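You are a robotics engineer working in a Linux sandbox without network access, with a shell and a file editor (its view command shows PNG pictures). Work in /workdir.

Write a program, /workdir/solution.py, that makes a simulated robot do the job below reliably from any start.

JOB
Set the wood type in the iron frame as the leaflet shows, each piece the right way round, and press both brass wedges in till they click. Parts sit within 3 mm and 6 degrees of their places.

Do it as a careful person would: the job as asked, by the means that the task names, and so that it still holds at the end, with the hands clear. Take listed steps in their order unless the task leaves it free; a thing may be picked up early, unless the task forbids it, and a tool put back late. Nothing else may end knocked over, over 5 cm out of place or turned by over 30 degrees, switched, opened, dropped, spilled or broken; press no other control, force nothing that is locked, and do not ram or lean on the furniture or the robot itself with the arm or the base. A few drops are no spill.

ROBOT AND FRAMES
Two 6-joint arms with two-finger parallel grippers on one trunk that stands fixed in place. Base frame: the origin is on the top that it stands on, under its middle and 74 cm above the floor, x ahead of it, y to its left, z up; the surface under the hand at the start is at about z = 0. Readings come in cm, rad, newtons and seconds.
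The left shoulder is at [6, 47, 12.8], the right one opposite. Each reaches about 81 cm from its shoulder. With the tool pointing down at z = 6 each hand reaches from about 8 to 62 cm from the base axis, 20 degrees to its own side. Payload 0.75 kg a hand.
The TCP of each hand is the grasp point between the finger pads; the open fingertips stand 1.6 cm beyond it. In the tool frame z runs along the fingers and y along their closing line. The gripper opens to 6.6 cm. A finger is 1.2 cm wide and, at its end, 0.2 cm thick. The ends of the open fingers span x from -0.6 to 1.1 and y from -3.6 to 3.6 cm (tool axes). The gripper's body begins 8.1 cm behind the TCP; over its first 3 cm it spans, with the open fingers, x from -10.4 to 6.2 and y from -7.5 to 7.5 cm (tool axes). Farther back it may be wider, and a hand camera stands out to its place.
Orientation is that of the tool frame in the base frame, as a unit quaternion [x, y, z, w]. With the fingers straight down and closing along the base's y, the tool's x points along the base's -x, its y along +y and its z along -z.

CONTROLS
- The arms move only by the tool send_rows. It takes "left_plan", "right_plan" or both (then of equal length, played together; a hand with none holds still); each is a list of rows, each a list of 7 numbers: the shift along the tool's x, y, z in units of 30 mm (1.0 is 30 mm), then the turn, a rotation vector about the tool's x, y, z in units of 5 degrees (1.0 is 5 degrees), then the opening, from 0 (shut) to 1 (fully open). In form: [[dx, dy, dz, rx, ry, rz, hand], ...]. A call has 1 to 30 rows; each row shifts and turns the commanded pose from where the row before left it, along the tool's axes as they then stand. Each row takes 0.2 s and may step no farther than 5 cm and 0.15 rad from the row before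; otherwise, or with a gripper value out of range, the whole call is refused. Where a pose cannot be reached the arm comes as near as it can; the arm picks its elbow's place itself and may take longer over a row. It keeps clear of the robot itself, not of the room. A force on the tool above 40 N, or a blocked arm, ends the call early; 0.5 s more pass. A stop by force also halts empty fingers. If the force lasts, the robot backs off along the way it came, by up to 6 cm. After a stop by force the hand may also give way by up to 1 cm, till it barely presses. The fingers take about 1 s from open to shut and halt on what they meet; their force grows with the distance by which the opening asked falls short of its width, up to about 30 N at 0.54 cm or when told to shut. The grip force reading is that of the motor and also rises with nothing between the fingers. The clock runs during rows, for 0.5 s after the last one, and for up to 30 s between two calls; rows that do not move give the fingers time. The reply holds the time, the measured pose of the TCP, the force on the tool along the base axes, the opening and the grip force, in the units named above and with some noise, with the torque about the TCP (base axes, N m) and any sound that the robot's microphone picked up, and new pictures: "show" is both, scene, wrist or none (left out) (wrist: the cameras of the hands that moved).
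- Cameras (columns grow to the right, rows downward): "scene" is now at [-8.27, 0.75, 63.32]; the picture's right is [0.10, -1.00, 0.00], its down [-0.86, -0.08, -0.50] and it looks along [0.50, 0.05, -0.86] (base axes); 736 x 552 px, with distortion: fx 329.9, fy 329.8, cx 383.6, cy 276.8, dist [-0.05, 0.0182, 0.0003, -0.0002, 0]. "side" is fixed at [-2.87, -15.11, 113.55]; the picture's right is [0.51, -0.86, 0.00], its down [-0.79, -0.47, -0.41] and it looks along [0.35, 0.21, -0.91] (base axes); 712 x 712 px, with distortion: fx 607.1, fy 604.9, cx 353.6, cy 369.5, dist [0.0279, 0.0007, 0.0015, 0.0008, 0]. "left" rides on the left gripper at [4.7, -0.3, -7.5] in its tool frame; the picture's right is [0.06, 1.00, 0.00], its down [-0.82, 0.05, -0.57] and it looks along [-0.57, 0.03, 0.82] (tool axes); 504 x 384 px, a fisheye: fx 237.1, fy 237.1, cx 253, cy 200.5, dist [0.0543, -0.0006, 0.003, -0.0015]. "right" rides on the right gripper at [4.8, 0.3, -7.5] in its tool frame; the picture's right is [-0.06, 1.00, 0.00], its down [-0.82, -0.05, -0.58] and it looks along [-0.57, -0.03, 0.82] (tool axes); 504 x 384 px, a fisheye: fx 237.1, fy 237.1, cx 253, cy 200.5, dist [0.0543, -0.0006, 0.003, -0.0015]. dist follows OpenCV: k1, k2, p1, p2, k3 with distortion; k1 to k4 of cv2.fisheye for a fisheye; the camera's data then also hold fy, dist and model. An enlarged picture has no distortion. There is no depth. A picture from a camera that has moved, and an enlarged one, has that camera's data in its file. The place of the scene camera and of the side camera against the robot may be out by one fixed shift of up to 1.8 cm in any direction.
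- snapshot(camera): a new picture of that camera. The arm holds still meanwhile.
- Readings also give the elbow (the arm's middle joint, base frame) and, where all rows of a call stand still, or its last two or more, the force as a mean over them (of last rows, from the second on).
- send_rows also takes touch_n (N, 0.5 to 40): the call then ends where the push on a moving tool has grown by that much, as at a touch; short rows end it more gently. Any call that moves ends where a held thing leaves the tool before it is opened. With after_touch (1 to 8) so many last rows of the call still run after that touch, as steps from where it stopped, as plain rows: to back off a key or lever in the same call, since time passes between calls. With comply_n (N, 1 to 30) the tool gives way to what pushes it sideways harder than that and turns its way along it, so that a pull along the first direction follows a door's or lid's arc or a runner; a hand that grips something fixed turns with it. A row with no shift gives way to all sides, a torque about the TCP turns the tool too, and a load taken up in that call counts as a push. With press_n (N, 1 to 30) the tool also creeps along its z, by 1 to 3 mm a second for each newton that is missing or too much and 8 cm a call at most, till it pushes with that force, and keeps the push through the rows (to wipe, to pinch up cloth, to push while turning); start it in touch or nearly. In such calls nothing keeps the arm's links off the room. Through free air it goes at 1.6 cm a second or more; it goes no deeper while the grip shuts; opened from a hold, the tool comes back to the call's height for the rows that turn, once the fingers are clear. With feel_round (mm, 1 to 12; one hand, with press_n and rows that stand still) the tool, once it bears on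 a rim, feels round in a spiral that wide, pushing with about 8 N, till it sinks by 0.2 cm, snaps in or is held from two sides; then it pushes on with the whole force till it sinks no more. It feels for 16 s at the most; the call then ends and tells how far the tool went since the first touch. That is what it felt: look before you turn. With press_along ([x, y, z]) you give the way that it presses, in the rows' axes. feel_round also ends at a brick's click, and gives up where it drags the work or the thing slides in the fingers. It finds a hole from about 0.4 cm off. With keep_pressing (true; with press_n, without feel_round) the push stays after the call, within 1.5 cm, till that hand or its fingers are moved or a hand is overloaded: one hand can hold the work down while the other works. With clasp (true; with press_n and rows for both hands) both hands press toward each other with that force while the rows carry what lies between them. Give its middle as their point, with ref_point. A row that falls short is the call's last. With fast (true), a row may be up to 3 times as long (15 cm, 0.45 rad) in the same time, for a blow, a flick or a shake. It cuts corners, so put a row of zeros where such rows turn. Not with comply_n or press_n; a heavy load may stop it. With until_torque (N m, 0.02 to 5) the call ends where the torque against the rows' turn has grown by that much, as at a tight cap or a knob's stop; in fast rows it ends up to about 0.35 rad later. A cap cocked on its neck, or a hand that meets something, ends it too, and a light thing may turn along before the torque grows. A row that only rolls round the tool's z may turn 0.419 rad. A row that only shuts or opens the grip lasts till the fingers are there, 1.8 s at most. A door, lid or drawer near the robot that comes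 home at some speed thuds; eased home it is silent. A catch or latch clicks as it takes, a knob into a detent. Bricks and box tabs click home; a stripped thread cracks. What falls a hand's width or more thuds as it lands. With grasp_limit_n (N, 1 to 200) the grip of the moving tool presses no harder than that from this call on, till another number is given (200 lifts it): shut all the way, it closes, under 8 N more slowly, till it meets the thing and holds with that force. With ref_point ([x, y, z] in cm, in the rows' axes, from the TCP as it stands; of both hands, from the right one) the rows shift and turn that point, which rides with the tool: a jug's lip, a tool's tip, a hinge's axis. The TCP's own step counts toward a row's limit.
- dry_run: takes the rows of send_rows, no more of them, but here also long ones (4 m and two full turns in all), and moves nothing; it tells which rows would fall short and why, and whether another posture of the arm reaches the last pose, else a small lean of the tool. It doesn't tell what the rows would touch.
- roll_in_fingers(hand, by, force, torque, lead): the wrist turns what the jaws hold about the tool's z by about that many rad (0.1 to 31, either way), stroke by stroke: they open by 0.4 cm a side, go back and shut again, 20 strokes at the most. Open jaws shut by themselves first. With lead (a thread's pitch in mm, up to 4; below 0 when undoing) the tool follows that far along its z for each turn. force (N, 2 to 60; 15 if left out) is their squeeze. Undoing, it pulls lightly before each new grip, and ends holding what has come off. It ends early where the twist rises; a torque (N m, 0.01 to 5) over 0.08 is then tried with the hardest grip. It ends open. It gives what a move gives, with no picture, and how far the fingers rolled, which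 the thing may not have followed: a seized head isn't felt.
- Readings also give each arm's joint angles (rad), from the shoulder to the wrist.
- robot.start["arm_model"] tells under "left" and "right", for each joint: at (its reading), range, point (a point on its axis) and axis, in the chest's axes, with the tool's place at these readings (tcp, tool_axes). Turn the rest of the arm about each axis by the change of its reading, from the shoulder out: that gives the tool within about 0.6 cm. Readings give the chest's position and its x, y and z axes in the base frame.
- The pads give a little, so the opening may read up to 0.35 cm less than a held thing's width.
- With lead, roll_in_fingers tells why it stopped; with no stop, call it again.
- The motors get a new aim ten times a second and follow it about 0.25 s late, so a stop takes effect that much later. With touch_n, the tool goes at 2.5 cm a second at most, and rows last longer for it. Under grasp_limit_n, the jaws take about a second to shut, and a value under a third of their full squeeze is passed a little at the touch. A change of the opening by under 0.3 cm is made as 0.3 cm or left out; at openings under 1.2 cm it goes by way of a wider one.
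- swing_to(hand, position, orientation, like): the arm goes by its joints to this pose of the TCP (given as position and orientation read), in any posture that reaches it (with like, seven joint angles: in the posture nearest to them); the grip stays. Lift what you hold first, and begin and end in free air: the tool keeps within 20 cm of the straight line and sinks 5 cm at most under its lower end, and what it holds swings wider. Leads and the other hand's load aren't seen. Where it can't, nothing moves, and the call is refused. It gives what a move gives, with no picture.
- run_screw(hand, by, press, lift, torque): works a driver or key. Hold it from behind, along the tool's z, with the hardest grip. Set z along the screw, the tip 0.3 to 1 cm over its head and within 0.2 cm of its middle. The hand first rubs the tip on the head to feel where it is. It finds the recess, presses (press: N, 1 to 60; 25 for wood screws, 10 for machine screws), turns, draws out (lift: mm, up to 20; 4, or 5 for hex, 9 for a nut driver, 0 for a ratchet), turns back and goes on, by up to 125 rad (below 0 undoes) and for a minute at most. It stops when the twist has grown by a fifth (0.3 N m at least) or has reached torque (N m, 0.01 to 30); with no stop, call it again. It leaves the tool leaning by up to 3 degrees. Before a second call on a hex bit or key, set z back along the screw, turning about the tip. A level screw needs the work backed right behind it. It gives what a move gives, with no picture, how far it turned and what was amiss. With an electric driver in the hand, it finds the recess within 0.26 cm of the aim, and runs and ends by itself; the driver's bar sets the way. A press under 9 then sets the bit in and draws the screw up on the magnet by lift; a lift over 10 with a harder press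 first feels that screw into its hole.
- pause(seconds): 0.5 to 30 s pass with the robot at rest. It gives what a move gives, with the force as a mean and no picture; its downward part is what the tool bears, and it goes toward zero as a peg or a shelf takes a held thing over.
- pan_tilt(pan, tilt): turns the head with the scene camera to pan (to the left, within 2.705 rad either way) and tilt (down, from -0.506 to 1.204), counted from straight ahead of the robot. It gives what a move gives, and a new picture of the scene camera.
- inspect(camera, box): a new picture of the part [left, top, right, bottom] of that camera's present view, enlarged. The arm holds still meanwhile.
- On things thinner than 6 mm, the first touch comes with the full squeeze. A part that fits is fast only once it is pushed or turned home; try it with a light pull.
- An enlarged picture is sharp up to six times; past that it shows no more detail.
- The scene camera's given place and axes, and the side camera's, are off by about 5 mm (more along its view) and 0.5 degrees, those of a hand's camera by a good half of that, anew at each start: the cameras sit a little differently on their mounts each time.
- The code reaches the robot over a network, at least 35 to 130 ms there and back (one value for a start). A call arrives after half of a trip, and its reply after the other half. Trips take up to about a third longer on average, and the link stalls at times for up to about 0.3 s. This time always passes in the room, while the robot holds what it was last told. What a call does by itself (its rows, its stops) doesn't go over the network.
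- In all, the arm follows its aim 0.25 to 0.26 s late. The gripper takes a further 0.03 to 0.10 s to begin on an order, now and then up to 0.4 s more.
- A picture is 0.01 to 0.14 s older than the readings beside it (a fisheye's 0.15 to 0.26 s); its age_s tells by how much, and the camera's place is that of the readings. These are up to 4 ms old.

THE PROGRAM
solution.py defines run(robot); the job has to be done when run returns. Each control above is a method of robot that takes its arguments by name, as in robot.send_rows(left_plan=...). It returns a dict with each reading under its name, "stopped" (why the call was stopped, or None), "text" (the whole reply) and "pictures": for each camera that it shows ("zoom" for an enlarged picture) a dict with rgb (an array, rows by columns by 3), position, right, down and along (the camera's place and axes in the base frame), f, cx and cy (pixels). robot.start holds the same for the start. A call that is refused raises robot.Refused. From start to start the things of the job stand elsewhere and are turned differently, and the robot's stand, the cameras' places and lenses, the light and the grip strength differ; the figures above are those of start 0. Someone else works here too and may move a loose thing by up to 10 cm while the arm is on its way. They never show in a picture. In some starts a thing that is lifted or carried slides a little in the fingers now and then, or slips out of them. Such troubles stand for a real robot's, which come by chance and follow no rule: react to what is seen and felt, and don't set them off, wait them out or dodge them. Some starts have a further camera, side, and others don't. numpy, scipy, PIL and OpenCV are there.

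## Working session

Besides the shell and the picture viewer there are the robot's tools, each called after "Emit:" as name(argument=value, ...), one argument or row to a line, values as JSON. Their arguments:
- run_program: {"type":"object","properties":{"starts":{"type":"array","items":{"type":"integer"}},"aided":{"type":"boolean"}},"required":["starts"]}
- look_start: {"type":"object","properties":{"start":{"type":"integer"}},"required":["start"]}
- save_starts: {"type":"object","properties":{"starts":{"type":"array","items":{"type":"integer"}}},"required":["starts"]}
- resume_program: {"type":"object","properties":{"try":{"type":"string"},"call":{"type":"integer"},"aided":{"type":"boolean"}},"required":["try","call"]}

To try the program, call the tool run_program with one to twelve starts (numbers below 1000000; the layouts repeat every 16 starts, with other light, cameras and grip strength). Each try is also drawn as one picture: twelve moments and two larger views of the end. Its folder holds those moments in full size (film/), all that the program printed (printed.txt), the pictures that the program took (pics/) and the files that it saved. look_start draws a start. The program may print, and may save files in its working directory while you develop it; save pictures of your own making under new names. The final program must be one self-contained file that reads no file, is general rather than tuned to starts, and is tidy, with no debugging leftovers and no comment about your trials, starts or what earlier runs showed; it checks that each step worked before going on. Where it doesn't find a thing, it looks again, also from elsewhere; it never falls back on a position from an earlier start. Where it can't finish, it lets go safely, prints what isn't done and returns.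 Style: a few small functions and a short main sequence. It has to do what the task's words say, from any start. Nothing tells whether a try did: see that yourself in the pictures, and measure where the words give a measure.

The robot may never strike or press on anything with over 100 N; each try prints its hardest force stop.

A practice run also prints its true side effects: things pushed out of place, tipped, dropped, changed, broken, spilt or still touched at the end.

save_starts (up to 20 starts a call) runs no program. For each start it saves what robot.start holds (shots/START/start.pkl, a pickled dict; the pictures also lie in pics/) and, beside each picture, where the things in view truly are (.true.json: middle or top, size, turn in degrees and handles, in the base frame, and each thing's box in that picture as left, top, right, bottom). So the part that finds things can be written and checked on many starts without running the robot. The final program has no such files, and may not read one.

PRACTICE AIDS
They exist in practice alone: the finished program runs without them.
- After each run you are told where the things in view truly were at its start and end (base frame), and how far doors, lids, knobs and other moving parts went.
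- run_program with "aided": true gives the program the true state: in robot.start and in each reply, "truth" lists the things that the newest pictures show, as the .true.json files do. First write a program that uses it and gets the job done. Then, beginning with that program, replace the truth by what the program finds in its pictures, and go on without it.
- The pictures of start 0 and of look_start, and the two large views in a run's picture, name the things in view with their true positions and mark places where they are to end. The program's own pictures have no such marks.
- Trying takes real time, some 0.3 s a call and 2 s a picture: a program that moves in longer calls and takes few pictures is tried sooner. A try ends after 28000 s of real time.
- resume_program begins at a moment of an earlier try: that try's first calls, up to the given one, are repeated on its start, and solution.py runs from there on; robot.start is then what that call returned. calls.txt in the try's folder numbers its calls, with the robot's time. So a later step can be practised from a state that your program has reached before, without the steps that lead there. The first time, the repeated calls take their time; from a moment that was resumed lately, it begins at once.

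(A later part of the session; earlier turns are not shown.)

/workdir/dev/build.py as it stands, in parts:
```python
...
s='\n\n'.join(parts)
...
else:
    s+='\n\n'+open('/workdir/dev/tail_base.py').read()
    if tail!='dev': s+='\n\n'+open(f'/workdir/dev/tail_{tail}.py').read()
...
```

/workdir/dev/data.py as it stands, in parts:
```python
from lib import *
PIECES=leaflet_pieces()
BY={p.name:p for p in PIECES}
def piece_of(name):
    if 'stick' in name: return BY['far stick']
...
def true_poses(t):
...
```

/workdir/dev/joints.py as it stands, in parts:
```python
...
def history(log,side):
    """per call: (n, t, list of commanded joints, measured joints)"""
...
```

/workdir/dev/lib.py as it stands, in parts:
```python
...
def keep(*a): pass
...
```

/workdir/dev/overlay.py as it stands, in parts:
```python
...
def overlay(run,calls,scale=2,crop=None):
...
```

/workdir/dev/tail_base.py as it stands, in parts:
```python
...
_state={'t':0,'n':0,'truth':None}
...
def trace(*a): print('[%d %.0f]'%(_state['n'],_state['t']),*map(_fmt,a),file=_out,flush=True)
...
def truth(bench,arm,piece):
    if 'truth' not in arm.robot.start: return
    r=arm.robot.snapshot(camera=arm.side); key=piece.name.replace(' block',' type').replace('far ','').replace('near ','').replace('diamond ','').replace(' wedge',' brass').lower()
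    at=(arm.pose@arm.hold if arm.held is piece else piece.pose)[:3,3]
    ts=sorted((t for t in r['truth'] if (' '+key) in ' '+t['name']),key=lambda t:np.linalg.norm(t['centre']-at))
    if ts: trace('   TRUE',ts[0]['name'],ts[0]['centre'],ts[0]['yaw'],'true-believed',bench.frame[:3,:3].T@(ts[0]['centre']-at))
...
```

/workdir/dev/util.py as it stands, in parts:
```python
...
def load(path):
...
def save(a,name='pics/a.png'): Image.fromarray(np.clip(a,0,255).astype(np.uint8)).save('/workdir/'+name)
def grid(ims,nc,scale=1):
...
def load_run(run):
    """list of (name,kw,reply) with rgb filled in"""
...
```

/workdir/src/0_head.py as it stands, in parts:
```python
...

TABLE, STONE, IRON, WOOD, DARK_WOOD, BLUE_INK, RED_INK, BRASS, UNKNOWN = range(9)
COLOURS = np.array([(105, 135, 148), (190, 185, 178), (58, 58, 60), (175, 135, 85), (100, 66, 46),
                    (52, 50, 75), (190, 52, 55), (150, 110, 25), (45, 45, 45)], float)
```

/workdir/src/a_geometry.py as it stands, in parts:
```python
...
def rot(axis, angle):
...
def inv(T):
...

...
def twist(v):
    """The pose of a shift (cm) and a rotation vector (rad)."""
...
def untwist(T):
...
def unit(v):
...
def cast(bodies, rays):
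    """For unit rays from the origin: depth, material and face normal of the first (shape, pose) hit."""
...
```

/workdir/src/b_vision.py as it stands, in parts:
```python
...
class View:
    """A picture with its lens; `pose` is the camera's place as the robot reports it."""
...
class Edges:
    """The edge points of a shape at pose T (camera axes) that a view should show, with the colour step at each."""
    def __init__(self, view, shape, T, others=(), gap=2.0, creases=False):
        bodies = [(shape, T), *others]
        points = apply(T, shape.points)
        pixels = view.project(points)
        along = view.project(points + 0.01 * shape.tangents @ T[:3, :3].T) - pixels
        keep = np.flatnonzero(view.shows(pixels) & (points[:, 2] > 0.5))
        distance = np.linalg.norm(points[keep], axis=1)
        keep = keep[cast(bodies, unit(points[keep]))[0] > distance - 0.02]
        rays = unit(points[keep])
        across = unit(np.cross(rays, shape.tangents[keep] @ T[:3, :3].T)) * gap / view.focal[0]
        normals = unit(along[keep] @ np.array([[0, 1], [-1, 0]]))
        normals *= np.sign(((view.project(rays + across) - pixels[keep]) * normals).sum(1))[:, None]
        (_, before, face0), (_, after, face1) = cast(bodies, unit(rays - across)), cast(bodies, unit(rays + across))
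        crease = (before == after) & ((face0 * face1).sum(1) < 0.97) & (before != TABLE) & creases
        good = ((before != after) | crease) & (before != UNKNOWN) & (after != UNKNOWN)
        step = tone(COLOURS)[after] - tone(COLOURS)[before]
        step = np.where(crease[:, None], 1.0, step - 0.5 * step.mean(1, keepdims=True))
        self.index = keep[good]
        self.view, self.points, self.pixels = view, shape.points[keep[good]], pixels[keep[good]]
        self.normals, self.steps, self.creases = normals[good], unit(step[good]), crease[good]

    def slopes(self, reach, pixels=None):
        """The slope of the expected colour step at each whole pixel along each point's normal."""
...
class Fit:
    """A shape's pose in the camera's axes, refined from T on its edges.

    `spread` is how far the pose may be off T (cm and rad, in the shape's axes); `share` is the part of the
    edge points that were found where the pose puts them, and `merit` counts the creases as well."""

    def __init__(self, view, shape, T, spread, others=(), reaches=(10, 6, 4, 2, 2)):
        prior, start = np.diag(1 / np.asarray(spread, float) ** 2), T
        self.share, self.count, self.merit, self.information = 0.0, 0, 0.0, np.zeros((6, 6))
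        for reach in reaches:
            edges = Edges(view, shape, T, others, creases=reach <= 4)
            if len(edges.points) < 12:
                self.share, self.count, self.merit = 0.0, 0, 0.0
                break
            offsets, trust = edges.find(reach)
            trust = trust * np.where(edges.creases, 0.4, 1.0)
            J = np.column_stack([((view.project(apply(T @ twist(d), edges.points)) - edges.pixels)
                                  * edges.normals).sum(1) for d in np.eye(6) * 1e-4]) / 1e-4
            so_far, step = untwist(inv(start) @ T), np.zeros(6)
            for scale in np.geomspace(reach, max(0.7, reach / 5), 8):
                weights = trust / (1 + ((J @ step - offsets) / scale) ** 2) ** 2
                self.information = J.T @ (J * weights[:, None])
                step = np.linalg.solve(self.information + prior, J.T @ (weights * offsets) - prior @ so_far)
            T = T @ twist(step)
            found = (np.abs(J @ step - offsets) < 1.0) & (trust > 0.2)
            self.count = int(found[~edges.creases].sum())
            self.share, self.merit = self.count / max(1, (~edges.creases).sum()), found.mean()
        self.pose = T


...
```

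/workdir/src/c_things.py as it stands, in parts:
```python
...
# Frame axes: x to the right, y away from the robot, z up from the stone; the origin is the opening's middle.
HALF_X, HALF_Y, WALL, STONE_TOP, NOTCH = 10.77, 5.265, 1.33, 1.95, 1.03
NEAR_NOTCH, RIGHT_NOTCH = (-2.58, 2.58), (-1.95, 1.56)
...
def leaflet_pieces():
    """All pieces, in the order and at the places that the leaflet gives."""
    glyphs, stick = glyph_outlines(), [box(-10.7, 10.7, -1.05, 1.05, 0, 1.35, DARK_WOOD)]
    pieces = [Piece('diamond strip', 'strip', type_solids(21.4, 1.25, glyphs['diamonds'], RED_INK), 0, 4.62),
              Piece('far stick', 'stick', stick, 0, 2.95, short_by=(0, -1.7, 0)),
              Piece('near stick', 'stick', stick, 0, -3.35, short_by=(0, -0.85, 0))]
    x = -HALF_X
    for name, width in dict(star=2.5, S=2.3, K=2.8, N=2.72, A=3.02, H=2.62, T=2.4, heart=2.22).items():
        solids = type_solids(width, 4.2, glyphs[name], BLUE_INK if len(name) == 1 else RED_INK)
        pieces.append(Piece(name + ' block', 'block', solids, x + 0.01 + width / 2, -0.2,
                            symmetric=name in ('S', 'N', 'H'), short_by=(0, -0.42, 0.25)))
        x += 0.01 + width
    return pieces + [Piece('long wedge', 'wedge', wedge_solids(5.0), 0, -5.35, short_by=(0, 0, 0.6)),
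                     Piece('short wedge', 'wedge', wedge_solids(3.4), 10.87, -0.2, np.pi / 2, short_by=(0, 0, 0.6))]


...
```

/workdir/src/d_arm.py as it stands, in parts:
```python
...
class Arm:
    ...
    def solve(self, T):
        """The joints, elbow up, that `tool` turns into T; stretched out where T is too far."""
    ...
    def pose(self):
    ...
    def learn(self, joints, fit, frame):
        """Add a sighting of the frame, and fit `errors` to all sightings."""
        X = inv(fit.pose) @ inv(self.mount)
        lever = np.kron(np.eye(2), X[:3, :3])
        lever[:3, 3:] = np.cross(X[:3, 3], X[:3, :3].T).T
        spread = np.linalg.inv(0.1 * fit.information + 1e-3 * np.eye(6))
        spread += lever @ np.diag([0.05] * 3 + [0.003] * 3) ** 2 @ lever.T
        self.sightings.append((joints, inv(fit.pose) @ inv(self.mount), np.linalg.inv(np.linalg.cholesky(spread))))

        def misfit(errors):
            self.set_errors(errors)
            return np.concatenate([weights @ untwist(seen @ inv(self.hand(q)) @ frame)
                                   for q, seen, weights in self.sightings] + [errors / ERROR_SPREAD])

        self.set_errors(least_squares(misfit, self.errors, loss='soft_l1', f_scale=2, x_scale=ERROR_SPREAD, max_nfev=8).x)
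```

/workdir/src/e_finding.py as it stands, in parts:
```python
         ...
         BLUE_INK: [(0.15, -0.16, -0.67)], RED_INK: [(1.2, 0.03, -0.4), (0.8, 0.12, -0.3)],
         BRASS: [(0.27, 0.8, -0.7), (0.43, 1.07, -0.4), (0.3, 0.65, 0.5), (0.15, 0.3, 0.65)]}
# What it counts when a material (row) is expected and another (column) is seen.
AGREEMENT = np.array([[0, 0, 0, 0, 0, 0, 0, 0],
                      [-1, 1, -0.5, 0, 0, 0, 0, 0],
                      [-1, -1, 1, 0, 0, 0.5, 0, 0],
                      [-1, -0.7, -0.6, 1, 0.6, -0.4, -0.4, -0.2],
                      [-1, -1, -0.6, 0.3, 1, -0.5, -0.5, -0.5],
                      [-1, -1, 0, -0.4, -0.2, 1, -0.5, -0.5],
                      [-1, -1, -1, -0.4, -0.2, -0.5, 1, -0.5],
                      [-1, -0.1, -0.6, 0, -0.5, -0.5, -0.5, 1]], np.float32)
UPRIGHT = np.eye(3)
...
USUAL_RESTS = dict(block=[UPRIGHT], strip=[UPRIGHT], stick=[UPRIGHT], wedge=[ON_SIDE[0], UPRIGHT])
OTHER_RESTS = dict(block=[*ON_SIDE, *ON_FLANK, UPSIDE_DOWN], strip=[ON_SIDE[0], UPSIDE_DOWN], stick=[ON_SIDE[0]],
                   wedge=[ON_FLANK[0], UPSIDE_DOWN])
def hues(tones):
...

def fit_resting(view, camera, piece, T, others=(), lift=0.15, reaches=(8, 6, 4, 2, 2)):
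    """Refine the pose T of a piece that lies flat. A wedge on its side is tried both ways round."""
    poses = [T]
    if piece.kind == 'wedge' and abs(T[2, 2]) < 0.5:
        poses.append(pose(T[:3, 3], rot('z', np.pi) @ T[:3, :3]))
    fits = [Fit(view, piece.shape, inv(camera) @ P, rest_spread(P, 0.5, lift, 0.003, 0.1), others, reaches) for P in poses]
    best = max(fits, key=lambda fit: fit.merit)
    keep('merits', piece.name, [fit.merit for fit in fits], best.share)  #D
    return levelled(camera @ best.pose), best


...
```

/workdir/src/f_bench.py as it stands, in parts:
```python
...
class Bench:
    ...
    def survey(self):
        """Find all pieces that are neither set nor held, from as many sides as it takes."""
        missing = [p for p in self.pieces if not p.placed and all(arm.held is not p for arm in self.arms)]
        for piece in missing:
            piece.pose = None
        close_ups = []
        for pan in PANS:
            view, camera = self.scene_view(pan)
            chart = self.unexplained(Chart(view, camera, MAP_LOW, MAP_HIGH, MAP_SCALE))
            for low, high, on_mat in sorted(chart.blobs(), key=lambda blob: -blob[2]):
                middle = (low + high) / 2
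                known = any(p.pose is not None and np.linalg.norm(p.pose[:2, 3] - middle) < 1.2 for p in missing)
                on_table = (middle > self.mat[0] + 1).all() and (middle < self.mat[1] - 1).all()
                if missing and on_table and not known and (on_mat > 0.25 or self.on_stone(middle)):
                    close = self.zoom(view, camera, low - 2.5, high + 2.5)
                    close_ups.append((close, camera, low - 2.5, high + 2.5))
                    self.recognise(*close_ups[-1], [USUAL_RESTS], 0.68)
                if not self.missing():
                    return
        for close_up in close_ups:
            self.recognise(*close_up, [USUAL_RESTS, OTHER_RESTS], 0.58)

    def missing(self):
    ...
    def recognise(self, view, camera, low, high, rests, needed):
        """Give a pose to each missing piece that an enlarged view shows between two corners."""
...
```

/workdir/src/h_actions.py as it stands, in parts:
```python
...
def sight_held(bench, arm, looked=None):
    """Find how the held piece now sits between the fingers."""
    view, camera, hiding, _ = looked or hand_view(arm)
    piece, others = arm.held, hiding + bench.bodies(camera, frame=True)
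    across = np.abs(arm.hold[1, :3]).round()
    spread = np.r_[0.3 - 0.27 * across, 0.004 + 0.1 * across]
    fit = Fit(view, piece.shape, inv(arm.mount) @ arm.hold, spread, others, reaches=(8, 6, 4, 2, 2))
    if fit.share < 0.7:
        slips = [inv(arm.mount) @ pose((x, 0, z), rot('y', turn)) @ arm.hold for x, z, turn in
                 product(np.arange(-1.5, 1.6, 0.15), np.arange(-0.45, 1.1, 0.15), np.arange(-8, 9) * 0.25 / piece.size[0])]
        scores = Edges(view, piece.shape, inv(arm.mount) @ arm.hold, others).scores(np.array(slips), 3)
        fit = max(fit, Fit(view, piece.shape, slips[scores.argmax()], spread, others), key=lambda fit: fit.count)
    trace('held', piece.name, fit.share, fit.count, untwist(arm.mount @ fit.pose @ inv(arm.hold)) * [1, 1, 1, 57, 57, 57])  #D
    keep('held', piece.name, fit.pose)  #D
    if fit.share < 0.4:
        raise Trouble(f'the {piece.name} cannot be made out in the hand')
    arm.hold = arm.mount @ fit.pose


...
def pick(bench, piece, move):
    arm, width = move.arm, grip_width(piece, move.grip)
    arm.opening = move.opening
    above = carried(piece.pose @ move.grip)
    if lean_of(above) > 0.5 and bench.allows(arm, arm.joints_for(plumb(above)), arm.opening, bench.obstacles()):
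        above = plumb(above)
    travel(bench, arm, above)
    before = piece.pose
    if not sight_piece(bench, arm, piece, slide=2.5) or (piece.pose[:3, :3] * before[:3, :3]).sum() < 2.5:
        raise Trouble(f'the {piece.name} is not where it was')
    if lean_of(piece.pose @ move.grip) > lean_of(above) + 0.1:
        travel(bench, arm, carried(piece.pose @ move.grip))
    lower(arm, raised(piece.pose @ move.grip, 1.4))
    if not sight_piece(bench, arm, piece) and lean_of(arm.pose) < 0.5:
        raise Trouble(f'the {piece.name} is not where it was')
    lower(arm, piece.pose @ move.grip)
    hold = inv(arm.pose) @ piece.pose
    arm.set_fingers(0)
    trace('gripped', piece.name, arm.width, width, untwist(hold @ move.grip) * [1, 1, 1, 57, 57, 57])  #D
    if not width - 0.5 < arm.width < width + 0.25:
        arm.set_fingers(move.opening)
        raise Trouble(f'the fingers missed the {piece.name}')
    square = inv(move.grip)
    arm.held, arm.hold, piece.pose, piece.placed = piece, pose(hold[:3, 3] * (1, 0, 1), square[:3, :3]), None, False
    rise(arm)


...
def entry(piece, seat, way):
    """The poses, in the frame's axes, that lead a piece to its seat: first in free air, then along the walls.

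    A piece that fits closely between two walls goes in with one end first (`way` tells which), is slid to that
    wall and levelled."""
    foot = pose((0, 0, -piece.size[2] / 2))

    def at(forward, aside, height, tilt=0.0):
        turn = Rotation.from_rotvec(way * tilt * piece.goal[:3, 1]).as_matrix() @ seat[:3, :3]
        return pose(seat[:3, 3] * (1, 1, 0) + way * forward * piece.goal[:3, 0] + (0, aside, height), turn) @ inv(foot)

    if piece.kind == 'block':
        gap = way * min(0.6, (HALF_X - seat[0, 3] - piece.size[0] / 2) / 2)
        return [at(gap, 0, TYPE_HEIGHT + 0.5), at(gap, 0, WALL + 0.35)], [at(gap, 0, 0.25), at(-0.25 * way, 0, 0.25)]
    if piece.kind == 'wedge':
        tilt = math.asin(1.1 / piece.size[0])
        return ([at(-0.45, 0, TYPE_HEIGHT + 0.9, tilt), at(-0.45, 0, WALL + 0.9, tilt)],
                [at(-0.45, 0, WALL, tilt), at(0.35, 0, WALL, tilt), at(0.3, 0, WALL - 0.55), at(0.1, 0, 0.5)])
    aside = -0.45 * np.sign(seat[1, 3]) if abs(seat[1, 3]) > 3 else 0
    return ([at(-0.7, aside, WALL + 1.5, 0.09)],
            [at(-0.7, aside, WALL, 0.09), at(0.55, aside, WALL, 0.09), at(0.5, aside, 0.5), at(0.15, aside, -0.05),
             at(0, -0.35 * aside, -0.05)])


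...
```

View /workdir/pics/a.png

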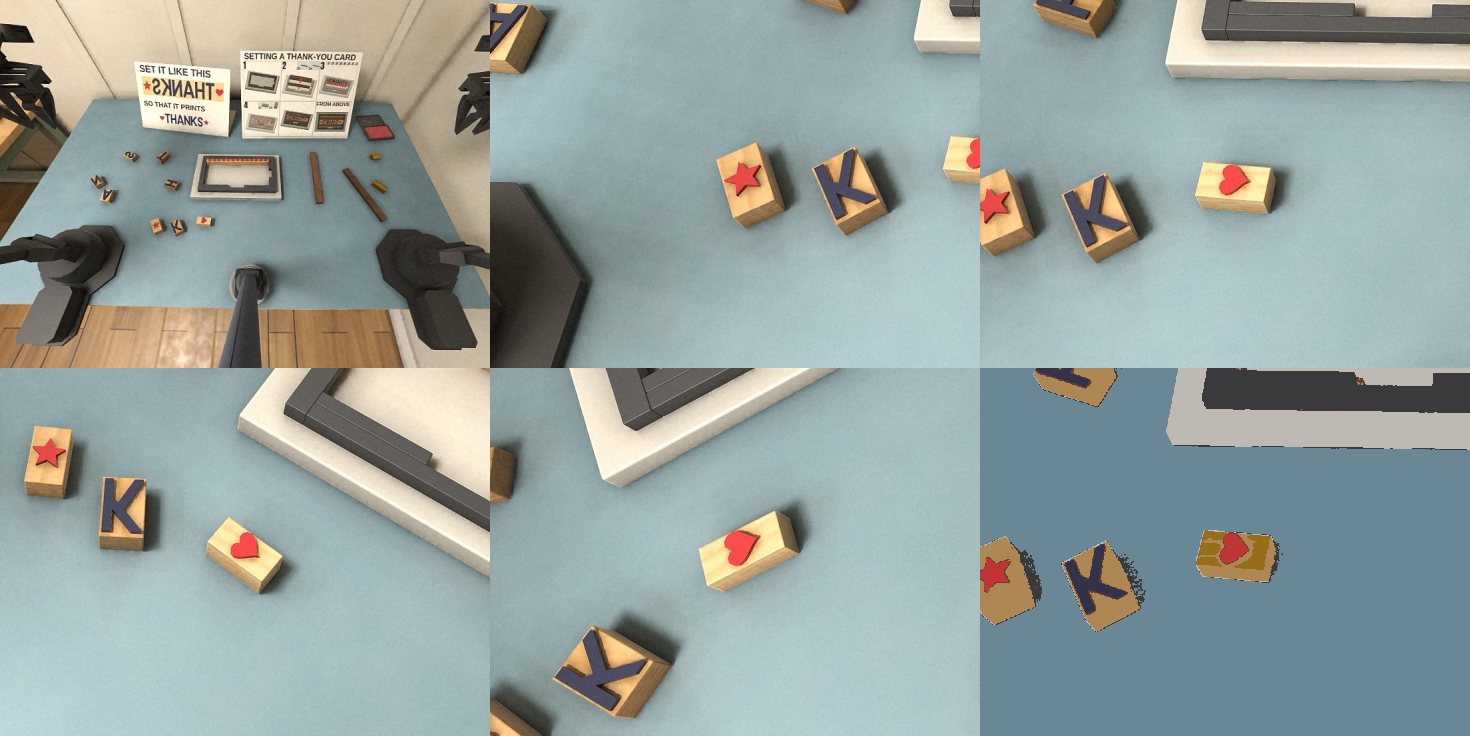

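```bash
cd /workdir/dev; python - <<'E'
from data import *
log=load_run('/workdir/runs/012_start0')
v=View(list(log[118][2]['pictures'].values())[0])
every = hues(v.tones[::4, ::4]).reshape(-1, 3); w=every[:,0]+every[:,1]; mat=np.median(every[w<np.percentile(w,8)+.05],0)
for p in [(340,262),(425,265),(420,290),(350,305),(170,330),(500,85)]:
    print(p,v.rgb[p[1],p[0]],hues(v.tones[p[1],p[0]])-mat)
E
cat t_survey.py
```

```text
(340, 262) [251 228 161] [0.21 0.34 0.15]
(425, 265) [251 239 174] [0.17 0.31 0.19]
(420, 290) [255 248 181] [0.16 0.31 0.21]
(350, 305) [198 164 120] [ 0.29  0.31 -0.13]
(170, 330) [77 75 98] [ 0.14 -0.21 -0.7 ]
(500, 85) [240 227 206] [0.17 0.1  0.21]
from data import *
import time,sys
class Fake:
    """replays scene pictures; a zoom is a recorded one that holds the box, else an upscaled crop"""
    def __init__(s,log):
        s.start=log[0][2]; s.P={kw['pan']:d for n,kw,d in log if n=='pan_tilt'}; s.Z=[(kw['box'],d) for n,kw,d in log if n=='inspect']; s.n=0
    def pan_tilt(s,pan,tilt): s.pan=pan; return s.P[pan]
    def inspect(s,camera,box):
        s.n+=1
        for b,d in s.Z:
            m=(box[2]-box[0])*0.25
            if s.pan==0 and b[0]<=box[0]+m and b[1]<=box[1]+m*.75 and b[2]>=box[2]-m and b[3]>=box[3]-m*.75: return d
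        s.n+=100
        return {'pictures':{'zoom':s.P[s.pan]['pictures']['scene']}}
LOG=[]
def trace(*a): LOG.append(a)
def keep(*a): LOG.append(a)
import lib; lib.trace=trace; lib.keep=keep
ims=[]
for run in RUNS:
    log=load_run(run); ts=things(log); LOG.clear(); t0=time.time()
    R=Fake(log); B=Bench(R); B.map_table(); B.survey()
    E=[]
    for p in B.pieces:
        if p.pose is None: print('  missing',p.name); continue
        t=min((t for t in ts if piece_of(t['name']).shape.corners.shape==p.shape.corners.shape and np.allclose(piece_of(t['name']).shape.corners,p.shape.corners)),key=lambda t:np.linalg.norm(p.pose[:2,3]-t['centre'][:2]))
        P=true_poses(t)[0]; a=np.degrees(wrap(yaw_of(p.pose)-yaw_of(P),np.pi if p.symmetric else 2*np.pi))
        E.append([*(p.pose[:2,3]-P[:2,3]),a])
        if p.kind=='wedge': print('   ',p.name,'head',np.degrees(wrap(np.arctan2(p.pose[1,2],p.pose[0,2])-np.radians(t['yaw']))).round(),p.pose[2,2].round(),[np.round(l[2],2) for l in LOG if l[0]=='merits' and l[1]==p.name],end='')
    E=np.array(E); E[:,:2]-=np.median(E[:,:2],0)
    acc=[l[1] for l in LOG if l[0]=='match' and l[1]]
    print('\n',run[-7:],'zooms',R.n,'max err',np.abs(E).max(0),np.array(B.sides),'shares',np.sort([l[0][2] for l in acc]),'%.1fs'%(time.time()-t0))
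    ims.append((B.heights*8+(B.heights>0)*30).T[::-1,::-1])
save(grid(ims[:6],3,0.6))
```

```bash
cd /workdir; python - <<'E'
def sub(p,*pairs):
    p='/workdir/'+p; s=open(p).read()
    for a,b in zip(pairs[::2],pairs[1::2]):
        assert a in s,(p,a); s=s.replace(a,b)
    open(p,'w').write(s)
open('/workdir/dev/ed.py','w').write('''def sub(p,*pairs):
    p='/workdir/'+p; s=open(p).read()
    for a,b in zip(pairs[::2],pairs[1::2]):
        assert a in s,(p,a); s=s.replace(a,b)
    open(p,'w').write(s)
def between(p,a,b,new):
    p='/workdir/'+p; s=open(p).read(); i=s.index(a); j=s.index(b,i) if b else len(s)
    open(p,'w').write(s[:i]+new+s[j:])
''')
sub('src/0_head.py','BRASS, UNKNOWN = range(9)','BRASS, GLARE, UNKNOWN = range(10)','(150, 110, 25), (45','(150, 110, 25), (250, 240, 180), (45')
sub('src/e_finding.py','''(0.3, 0.65, 0.5), (0.15, 0.3, 0.65)]}''','''(0.3, 0.65, 0.5)],
         GLARE: [(0.18, 0.32, 0.2), (0.12, 0.23, 0.35), (0.15, 0.3, 0.65)]}''',
'''[[0, 0, 0, 0, 0, 0, 0, 0],
                      [-1, 1, -0.5, 0, 0, 0, 0, 0],
                      [-1, -1, 1, 0, 0, 0.5, 0, 0],
                      [-1, -0.7, -0.6, 1, 0.6, -0.4, -0.4, -0.2],
                      [-1, -1, -0.6, 0.3, 1, -0.5, -0.5, -0.5],
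                      [-1, -1, 0, -0.4, -0.2, 1, -0.5, -0.5],
                      [-1, -1, -1, -0.4, -0.2, -0.5, 1, -0.5],
                      [-1, -0.1, -0.6, 0, -0.5, -0.5, -0.5, 1]]''','''[[0, 0, 0, 0, 0, 0, 0, 0, 0],
                      [-1, 1, -0.5, 0, 0, 0, 0, 0, 0.3],
                      [-1, -1, 1, 0, 0, 0.5, 0, 0, -1],
                      [-1, -0.7, -0.6, 1, 0.6, -0.4, -0.4, -0.2, 1],
                      [-1, -1, -0.6, 0.3, 1, -0.5, -0.5, -0.5, -0.5],
                      [-1, -1, 0, -0.4, -0.2, 1, -0.5, -0.5, -0.5],
                      [-1, -1, -1, -0.4, -0.2, -0.5, 1, -0.5, -0.5],
                      [-1, -0.1, -0.6, 0, -0.5, -0.5, -0.5, 1, 0.9]]''',
'lift=0.15, reaches','lift=0.04, reaches')
sub('src/b_vision.py','''        (_, before, face0), (_, after, face1) = cast(bodies, unit(rays - across)), cast(bodies, unit(rays + across))
''','''        (depth0, before, face0), (depth1, after, face1) = (cast(bodies, unit(rays + k * across)) for k in (-1, 1))
''','''self.creases = normals[good], unit(step[good]), crease[good]
''','''self.creases = normals[good], unit(step[good]), crease[good]
        self.outward = (np.where(depth0 < depth1, 1.0, -1.0) * ~crease)[good]
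''',
'''    edge points that were found where the pose puts them, and `merit` counts the creases as well."""''',
'''    edge points that were found where the pose puts them, and `merit` counts the creases as well.
    Shadows and glare make a thing look a little larger or smaller, so that is a seventh unknown."""''',
'''np.diag(1 / np.asarray(spread, float) ** 2), T''','''np.diag(1 / np.r_[spread, 0.7] ** 2), T''',
'''            so_far, step = untwist(inv(start) @ T), np.zeros(6)
''','''            J, so_far, step = np.c_[J, edges.outward], np.r_[untwist(inv(start) @ T), 0], np.zeros(7)
''','''                self.information = J.T @ (J * weights[:, None])
                step = np.linalg.solve(self.information + prior, J.T @ (weights * offsets) - prior @ so_far)
            T = T @ twist(step)
''','''                weights *= 100 / max(100, weights.sum())
                information = J.T @ (J * weights[:, None])
                step = np.linalg.solve(information + prior, J.T @ (weights * offsets) - prior @ so_far)
            T, self.information = T @ twist(step[:6]), information[:6, :6]
''')
sub('src/d_arm.py','0.1 * fit.information','0.3 * fit.information')
sub('src/c_things.py','10.77, 5.265, 1.33, 1.95, 1.03','10.77, 5.265, 1.4, 2.0, 1.03','0, 1.35, DARK_WOOD','0, 1.4, DARK_WOOD')
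sub('src/f_bench.py','''        for close_up in close_ups:
            self.recognise(*close_up, [USUAL_RESTS, OTHER_RESTS], 0.58)
''','''        for needed, close_up in product((0.58, 0.4), close_ups):
            self.recognise(*close_up, [USUAL_RESTS, OTHER_RESTS], needed)
''')
sub('src/h_actions.py','''    spread = np.r_[0.3 - 0.27 * across, 0.004 + 0.1 * across]
    fit = Fit(view, piece.shape, inv(arm.mount) @ arm.hold, spread, others, reaches=(8, 6, 4, 2, 2))
    if fit.share < 0.7:
        slips = [inv(arm.mount) @ pose((x, 0, z), rot('y', turn)) @ arm.hold for x, z, turn in
                 product(np.arange(-1.5, 1.6, 0.15), np.arange(-0.45, 1.1, 0.15), np.arange(-8, 9) * 0.25 / piece.size[0])]
        scores = Edges(view, piece.shape, inv(arm.mount) @ arm.hold, others).scores(np.array(slips), 3)
        fit = max(fit, Fit(view, piece.shape, slips[scores.argmax()], spread, others), key=lambda fit: fit.count)
''','''    spread, gripped = np.r_[0.15 - 0.1 * across, 0.006 + 0.2 / piece.size[0] * across], inv(arm.mount) @ arm.first_hold
    fit = Fit(view, piece.shape, gripped, spread, others, reaches=(8, 6, 4, 2, 2))
    if fit.share < 0.7:
        slips = [inv(arm.mount) @ pose((x, 0, z), rot('y', turn)) @ arm.first_hold for x, z, turn in
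                 product(np.arange(-1.5, 1.6, 0.15), np.arange(-0.45, 1.1, 0.15), np.arange(-8, 9) * 0.25 / piece.size[0])]
        scores = Edges(view, piece.shape, gripped, others).scores(np.array(slips), 3)
        slipped = Fit(view, piece.shape, slips[scores.argmax()], spread, others)
        trace('   slip?', fit.share, fit.count, slipped.share, slipped.count)  #D
        if slipped.count > 1.2 * fit.count:
            fit, arm.first_hold = slipped, arm.mount @ slipped.pose
''','untwist(arm.mount @ fit.pose @ inv(arm.hold)) *','untwist(inv(gripped) @ fit.pose) *',
'''piece, pose(hold[:3, 3] * (1, 0, 1), square[:3, :3]), None, False
''','''piece, pose(hold[:3, 3] * (1, 0, 1), square[:3, :3]), None, False
    arm.first_hold = arm.hold
''','''    aside = -0.45 * np.sign(seat[1, 3]) if abs(seat[1, 3]) > 3 else 0
    return ([at(-0.7, aside, WALL + 1.5, 0.09)],
            [at(-0.7, aside, WALL, 0.09), at(0.55, aside, WALL, 0.09), at(0.5, aside, 0.5), at(0.15, aside, -0.05),
             at(0, -0.35 * aside, -0.05)])''','''    aside = -np.sign(seat[1, 3]) if abs(seat[1, 3]) > 3 else 0
    return ([at(-0.7, aside, WALL + 1.5, 0.09)],
            [at(-0.7, aside, WALL - 0.1, 0.09), at(0.5, aside, WALL - 0.1, 0.09), at(0.45, aside, 0.4), at(0, aside, 0.2),
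             at(0, -0.2 * aside, 0.15), at(0, -0.1 * aside, -0.05)])''')
sub('dev/tail_base.py',"r=arm.robot.snapshot(camera=arm.side); key","r={'truth':_state['truth']}; key")
E
python dev/build.py
```

```text
built 1534 lines
```

Emit:
run_program(
  starts=[0],
  aided=true,
)

```text
start 0: the program ran to its end; ended at 884 s after 437 calls; force stops 1, the hardest at 40 N; side effects: none; picture: runs/013_start0/film.png
truly, at the start (base frame, cm): star type block middle [16.2, 28.3, 1.2], turned -61.0 degrees; letter s type block middle [43.1, 44.9, 1.2], turned 151.0 degrees; letter k type block middle [15.9, 22.1, 1.2], turned 122.0 degrees; letter n type block middle [31.8, 52.8, 1.2], turned -43.0 degrees; letter a type block middle [26.3, 47.2, 1.2], turned 87.0 degrees; letter h type block middle [30.9, 26.8, 1.2], turned 162.0 degrees; letter t type block middle [42.9, 32.6, 1.2], turned 56.0 degrees; heart type block middle [18.0, 14.2, 1.2], turned -5.0 degrees; diamond border strip middle [25.1, -12.3, 1.2], turned -8.0 degrees; spacing stick middle [35.3, -32.7, 0.7], turned -157.0 degrees; spacing stick middle [35.8, -22.5, 0.7], turned -2.0 degrees; long brass wedge middle [31.8, -44.2, 0.9], turned -135.0 degrees; short brass wedge middle [44.9, -46.5, 0.9], turned -168.0 degrees; type layout card middle [64.9, 26.4, 10.7], turned -98.0 degrees; leaflet middle [63.8, -16.6, 13.3], turned -88.0 degrees
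truly, at the end (base frame, cm): star type block middle [35.1, 14.5, 3.2], turned -90.0 degrees; letter s type block middle [35.1, 12.1, 3.2], turned 89.0 degrees; letter k type block middle [35.1, 9.5, 3.2], turned -91.0 degrees; letter n type block middle [35.1, 6.8, 3.2], turned -91.0 degrees; letter a type block middle [35.0, 3.9, 3.2], turned -91.0 degrees; letter h type block middle [35.0, 1.1, 3.2], turned -91.0 degrees; letter t type block middle [35.0, -1.4, 3.2], turned -91.0 degrees; heart type block middle [34.9, -3.7, 3.2], turned -91.0 degrees; diamond border strip middle [40.0, 5.0, 3.2], turned -90.0 degrees; spacing stick middle [31.9, 5.0, 2.7], turned 89.0 degrees; spacing stick middle [38.3, 5.0, 2.7], turned -90.0 degrees; long brass wedge middle [31.8, -44.2, 0.9], turned -135.0 degrees; short brass wedge middle [44.9, -46.5, 0.9], turned -168.0 degrees; ink pad middle [61.5, -51.0, 0.8], turned -82.0 degrees; leaflet middle [63.8, -16.6, 13.3], turned -88.0 degrees
Looking again, because the right arm was stopped: stopped in row 22 (right hand): the force on the tool passed its limit at 40 N (the readings are from after the stop); the commanded pose is now the measured one.
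Looking again, because the right arm has no free way.
Looking again, because the right arm has no free way.
Looking again, because the right arm has no free way.
```

```bash
cd /workdir; grep -v -e match -e route -e settle runs/013_start0/trace.txt | awk '/MOVE/{f=1} f' | grep -e MOVE -e held -e slip -e seated -e "in frame" -e piece -e gripped -e pushed -e TROUB| cut -c1-130 | head -48; echo ...; tail -32 runs/013_start0/trace.txt | cut -c1-150
```

```text
[65 158] MOVE diamond strip right final 1.57 2.85 33.00 33.00
[68 167] piece diamond strip 0.69 528 [ 25.57 -11.05   1.14] [ 0.09  0.05 -0.01]
[73 178] piece diamond strip 0.53 363 [ 25.52 -10.95   1.18] [-0.06  0.1   0.03]
[77 183] gripped diamond strip 1.08 1.25 [-0.05 -0.02 -0.05 -0.04 -0.18 -0.12]
[81 194]    slip? 0.55 210 0.54 208
[81 194] held diamond strip 0.55 210 [-0.02 -0.04  0.23  0.02 -0.67 -0.09]
[86 199]    slip? 0.46 192 0.46 191
[86 199] held diamond strip 0.46 192 [-0.03 -0.05  0.24 -0.01 -0.6  -0.06]
[94 213]    slip? 0.67 261 0.66 259
[94 213] held diamond strip 0.67 261 [ 0.01 -0.03  0.21  0.06 -1.06  0.34]
[94 213] seated [-0.26 -0.18  0.05] [-0.4   0.81  0.36]
[97 217] piece diamond strip 0.67 328 [40.31  6.25  3.14] [-0.1  -0.17 -0.01]
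[97 217] in frame diamond strip [  -0.09   -0.28   -0.01    0.      0.   -178.99]
[97 217] MOVE far stick right final 1.12 3.70 22.00 22.00
[100 227] piece far stick 0.87 313 [ 36.46 -21.32   0.7 ] [0.32 0.05 0.  ]
[104 232] piece far stick 0.79 229 [ 36.17 -21.24   0.71] [-0.29  0.08  0.01]
[108 237] gripped far stick 1.98 2.10 [-0.04 -0.02 -0.13  0.09 -0.67 -0.39]
[112 251] held far stick 0.92 225 [-0.13  0.01  0.1  -0.02 -0.43  0.17]
[115 254] held far stick 0.80 196 [-0.13 -0.01  0.12 -0.03 -0.38  0.17]
[123 265] held far stick 0.71 170 [ 0.03 -0.07  0.12  0.06 -0.36  0.32]
[123 265] seated [-0.14  0.16 -0.  ] [-0.2  -0.08  0.06]
[126 269] piece far stick 0.77 255 [37.24  6.31  2.71] [-0.14 -0.02  0.01]
[126 269] in frame far stick [  -0.11   -1.68    0.01   -0.     -0.   -179.04]
[135 303] pushed [0.12 1.7  0.93] [0.  1.9 0.7] [-10.1  11.6   1.4]
[137 306] MOVE near stick right final 0.76 3.70 11.00 11.00
[141 319] piece near stick 0.90 281 [ 35.77 -31.48   0.7 ] [0.28 0.05 0.  ]
[147 326] piece near stick 0.70 200 [ 35.82 -31.49   0.72] [ 0.05 -0.    0.01]
[150 330] gripped near stick 1.98 2.10 [-0.07  0.01 -0.09  0.32 -0.52 -0.55]
[155 347] held near stick 0.78 186 [ 0.13 -0.02  0.17  0.02  0.1   0.22]
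[158 350]    slip? 0.67 158 0.66 159
[158 350] held near stick 0.67 158 [ 0.08 -0.    0.02  0.01 -0.88  0.04]
[167 363]    slip? 0.64 126 0.74 137
[167 363] held near stick 0.64 126 [ 0.    0.03  0.24 -0.03  1.68 -0.44]
[167 363] seated [-0.05  0.02  0.28] [ 0.28  2.58 -0.54]
[170 367] piece near stick 0.71 209 [31.8   6.35  2.7 ] [0.01 0.04 0.  ]
[170 367] in frame near stick [-0.08 -0.82  0.   -0.    0.   -0.12]
[170 367] MOVE star block left final 0.03 5.80 0.00 0.00
[176 392] piece star block 0.98 212 [17.08 29.65  1.17] [0.02 0.07 0.02]
[178 396] piece star block 0.92 193 [17.11 29.61  1.2 ] [ 0.02 -0.04  0.04]
[180 398] gripped star block 4.09 4.20 [ 0.09  0.01 -0.11  0.09 -0.05 -0.13]
[183 406] held star block 0.82 94 [ 0.13  0.    0.01  0.02  0.29 -0.11]
[185 407]    slip? 0.63 78 0.60 78
[185 407] held star block 0.63 78 [ 0.11  0.    0.01  0.03  0.94 -0.09]
[191 414] held star block 0.81 83 [ 0.03 -0.01  0.19  0.02 -0.19 -0.13]
[191 414] seated [0.03 0.05 0.16] [ 0.1  -1.64  0.15]
[194 418] piece star block 0.73 88 [35.56 15.69  3.16] [ 0.05 -0.01  0.01]
[194 418] in frame star block [ 0.04 -0.32  0.01 -0.   -0.    0.24]
[194 418] MOVE S block left final 0.01 5.80 0.00 0.00
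...
[411 798]    TRUE letter a type block [35.0, 3.9, 3.2] -91.00 true-believed [ 1.21 -0.74  0.05]
[411 798]    TRUE letter h type block [35.0, 1.1, 3.2] -91.00 true-believed [ 1.18 -0.71  0.05]
[411 798]    TRUE letter t type block [35.0, -1.4, 3.2] -91.00 true-believed [ 1.16 -0.68  0.05]
[411 798]    TRUE heart type block [34.9, -3.9, 3.2] -91.00 true-believed [ 1.34 -0.75  0.05]
[411 798] route left 0 40
[413 807] route right 0 41
[416 817] frame right 0.36 84 [-0.12  0.08 -0.08 -0.12  0.11  0.07]
[417 819] settle right [0.04 0.1  0.16] [ 0.   -1.21 -3.34  1.4   0.37  0.  ]
[418 820] settle right [-0.14 -0.24 -0.1 ] [0.  0.  0.  0.  5.8 0. ]
[419 821] settle right [ 0.06 -0.07 -0.13] [0.   0.   0.   0.   3.98 0.  ]
[420 822] settle right [ 0.04  0.05 -0.  ] [ 0.    1.71 -2.85 -0.8   0.23  0.  ]
[421 824] pushed [ 9.98 -0.01  1.43] [10.  -0.2  1.2] [ -6.  -10.6  -0.2]
[423 827]    TRUE star type block [35.1, 14.5, 3.2] -90.00 true-believed [ 1.23 -0.77  0.05]
[423 827]    TRUE letter s type block [35.1, 12.1, 3.2] 89.00 true-believed [ 1.22 -0.74  0.05]
[423 827]    TRUE letter k type block [35.1, 9.5, 3.2] -91.00 true-believed [ 1.26 -0.71  0.05]
[423 827]    TRUE letter n type block [35.1, 6.8, 3.2] -91.00 true-believed [ 1.19 -0.68  0.05]
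[423 827]    TRUE letter a type block [35.0, 3.9, 3.2] -91.00 true-believed [ 1.21 -0.74  0.05]
[423 827]    TRUE letter h type block [35.0, 1.1, 3.2] -91.00 true-believed [ 1.18 -0.71  0.05]
[423 827]    TRUE letter t type block [35.0, -1.4, 3.2] -91.00 true-believed [ 1.16 -0.68  0.05]
[423 827]    TRUE heart type block [34.9, -3.7, 3.2] -91.00 true-believed [ 1.14 -0.75  0.05]
[423 827] MOVE long wedge right final 2.13 6.60 50.00 40.00
[423 827] route right 0 22
[425 832] piece long wedge 0.85 121 [ 32.29 -42.88   0.89] [ 0.4   0.04 -0.01]
[425 832] route right 0 57
[428 850] settle right [0.14 0.33 0.12] [ 0.23 -9.49 -2.27 -0.48 -7.39 -5.4 ]
[429 851] settle right [0.   0.05 0.02] [ 0.   -3.91  0.   -7.09 -9.8  10.3 ]
[430 851] piece long wedge 0.67 120 [ 32.   -42.76   0.89] [-0.29  0.12 -0.  ]
[435 882] TROUBLE the right arm was stopped: stopped in row 22 (right hand): the force on the tool passed its limit at 40 N (the readings are from aft
[437 884] TROUBLE the right arm has no free way
[437 884] TROUBLE the right arm has no free way
[437 884] TROUBLE the right arm has no free way
[437 884] cpu 20.34
```

View /workdir/runs/013_start0/film.png

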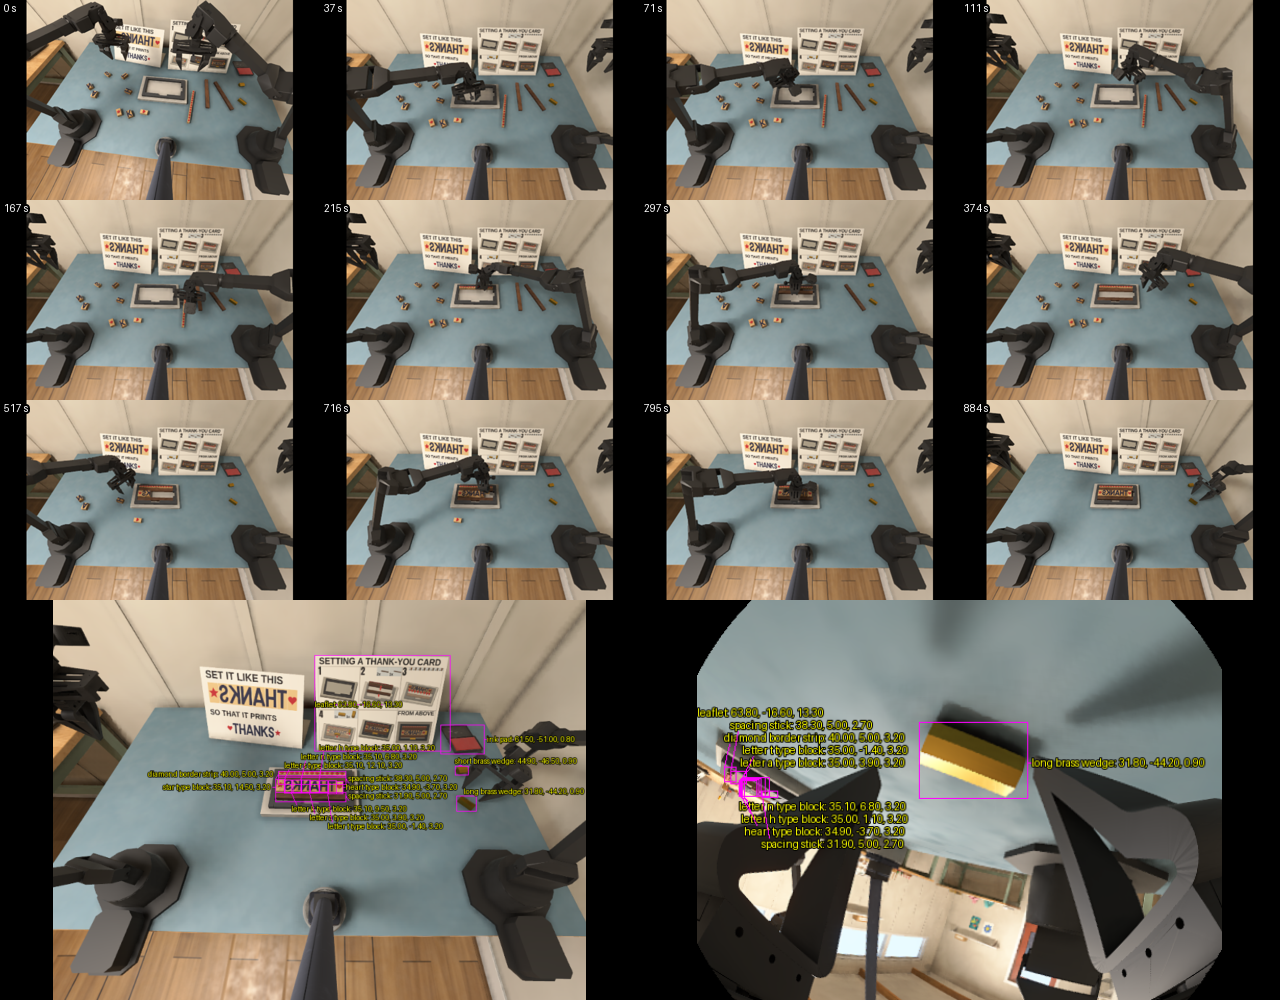

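```bash
cd /workdir/dev; python - <<'E'
from joints import *
log=pickle.load(open('/workdir/runs/013_start0/log.pkl','rb'))
H={h[0]:h for h in history(log,'right')}
for n in range(424,438):
    name,kw,d=log[n]
    if n in H: print(n,name,len(H[n][2]),d['t'],'cmd',H[n][2][-1],'read',d['right_joint angles'],d['right_position'],d['right_force'])
print(log[431][2]['text'][:300])
print(log[0][2]['arm_model']['right'])
E
```

```text
424 send_rows 22 832.4 cmd [ 0.11 -0.24  2.32 -0.01  1.02  0.87] read [0.112, -0.218, 0.0, 2.309, -0.007, 1.023, 0.866] [31.82, -44.23, 8.51] [7.9, 1.4, -1.0]
426 send_rows 30 839.1 cmd [ 0.5  -0.32  2.5  -0.61  0.88  1.63] read [0.483, -0.319, 0.0, 2.499, -0.604, 0.878, 1.616] [31.37, -43.54, 8.32] [1.1, -1.0, 2.7]
427 send_rows 27 845.1 cmd [ 0.82 -0.18  2.61 -1.06  1.07  2.28] read [0.805, -0.188, 0.0, 2.606, -1.056, 1.059, 2.264] [30.87, -43.01, 7.92] [1.7, 0.0, 2.8]
428 send_rows 20 849.6 cmd [ 0.82  0.01  2.65 -1.19  0.96  2.53] read [0.813, 0.005, 0.0, 2.649, -1.185, 0.955, 2.515] [30.83, -42.76, 3.24] [0.0, 1.5, 3.7]
429 send_rows 2 850.7 cmd [ 0.82  0.02  2.65 -1.18  0.97  2.53] read [0.81, 0.01, 0.0, 2.653, -1.187, 0.96, 2.527] [30.7, -43.03, 3.13] [0.7, 0.1, 2.6]
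431 send_rows 30 857.4 cmd [ 0.74 -0.06  2.63 -1.13  0.88  2.6 ] read [0.737, -0.051, 0.0, 2.644, -1.126, 0.885, 2.585] [30.92, -43.25, 3.2] [0.6, 0.9, -5.3]
432 send_rows 30 863.9 cmd [ 0.46 -0.17  2.57 -0.72  0.67  2.8 ] read [0.445, -0.162, 0.0, 2.581, -0.719, 0.677, 2.763] [31.32, -44.07, 2.94] [-2.8, -3.0, 0.5]
433 send_rows 30 870.5 cmd [ 0.01 -0.    2.33  0.17  0.9   3.06] read [0.002, 0.0, 0.0, 2.334, 0.162, 0.906, 3.049] [31.87, -44.42, 2.37] [-5.5, 0.7, -0.9]
434 send_rows 30 877.0 cmd [-0.19  0.29  2.09  0.38  1.31 -2.98] read [-0.206, 0.208, 0.0, 2.143, 0.387, 1.211, 3.051] [33.03, -45.45, 2.56] [3.8, 5.0, 26.0]
435 send_rows 30 881.8 cmd [-0.24  0.42  1.99  0.43  1.47 -2.84] read [-0.255, 0.286, 0.0, 2.077, 0.436, 1.319, 3.053] [33.43, -45.72, 2.7] [-4.0, -0.8, 0.7]
436 swing_to 1 882.6 cmd [-0.26  0.29  2.06  0.44  1.33  3.06] read [-0.257, 0.29, 0.0, 2.073, 0.435, 1.319, 3.053] [33.56, -45.8, 2.65] [-6.5, 2.2, 0.7]
437 send_rows 9 883.9 cmd [-0.26  0.14  2.01  0.42  1.48  3.13] read [-0.258, 0.253, 0.0, 2.063, 0.44, 1.358, 3.053] [33.69, -45.71, 4.14] [0.3, 0.2, -4.9]
t: 857.4
left_position: [24.76, 42.7, 34.29]
left_orientation: [-0.029, 0.999, 0.007, -0.013]
left_force: [0.5, -0.1, -0.2]
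left_wrist_torque: [-0.01, -0.01, -0.02]
left_width: 0.0
left_grip_force: 21.0
left_joint angles: [0.234, -0.452, 0.0, 1.616, -0.009, 2.007, 0.286]
left_elbow: [-1.51, 48.8, 42
{'at': [1.07268, 0.45797, 0.0, 0.75276, -0.00087, 1.94482, 1.06901], 'range': [[-3.05433, 3.05433], [-1.81514, 1.22173], [0.0, 0.0], [0.03491, 3.10669], [-3.05433, 3.05433], [-1.8326, 2.19911], [-3.05433, 3.05433]], 'point': [[6.0, -47.0, -4.8], [6.0, -47.0, 0.0], [6.0, -47.0, 0.0], [14.89, -30.65, 24.28], [23.83, -14.21, 31.32], [28.3, -5.99, 34.85], [28.24, -6.12, 24.37]], 'axis': [[0.0, 0.0, 1.0], [-0.8785, 0.4777, 0.0], [0.0, 0.0, 0.0], [-0.8785, 0.4777, 0.0], [0.4471, 0.8222, 0.3523], [-0.8784, 0.478, -0.0009], [-0.0059, -0.0127, -0.9999]], 'slides': [False, False, False, False, False, False, False], 'tcp': [28.19, -6.24, 14.88], 'tool_axes': [[-1.0, -0.0026, 0.0051], [-0.0026, 0.9999, -0.0126], [-0.0051, -0.0127, -0.9999]]}
```

```bash
cd /workdir/dev; python - <<'E'
import pickle,numpy as np
K=pickle.load(open('/workdir/runs/013_start0/keep.pkl','rb'))
for e in K['merits']:
    if 'wedge' in e[1]: print(e[0],e[1],np.round(e[2],2),round(e[3],2))
E
python - <<'E'
from overlay import *
ims=overlay('013_start0',[425,430],3,(130,40,400,260))
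log=load_run('/workdir/runs/013_start0')
K=pickle.load(open('/workdir/runs/013_start0/keep.pkl','rb'))
for e in K['merits']:
    if 'wedge' in e[1] and e[0]<60: ims.append(list(log[e[0]][2]['pictures'].values())[0]['rgb'])
save(grid(ims,2))
E
```

```text
8 short wedge [0.77 0.34] 0.72
9 long wedge [0.58 0.93] 0.92
425 long wedge [0.69 0.48] 0.85
430 long wedge [0.28 0.62] 0.67
```

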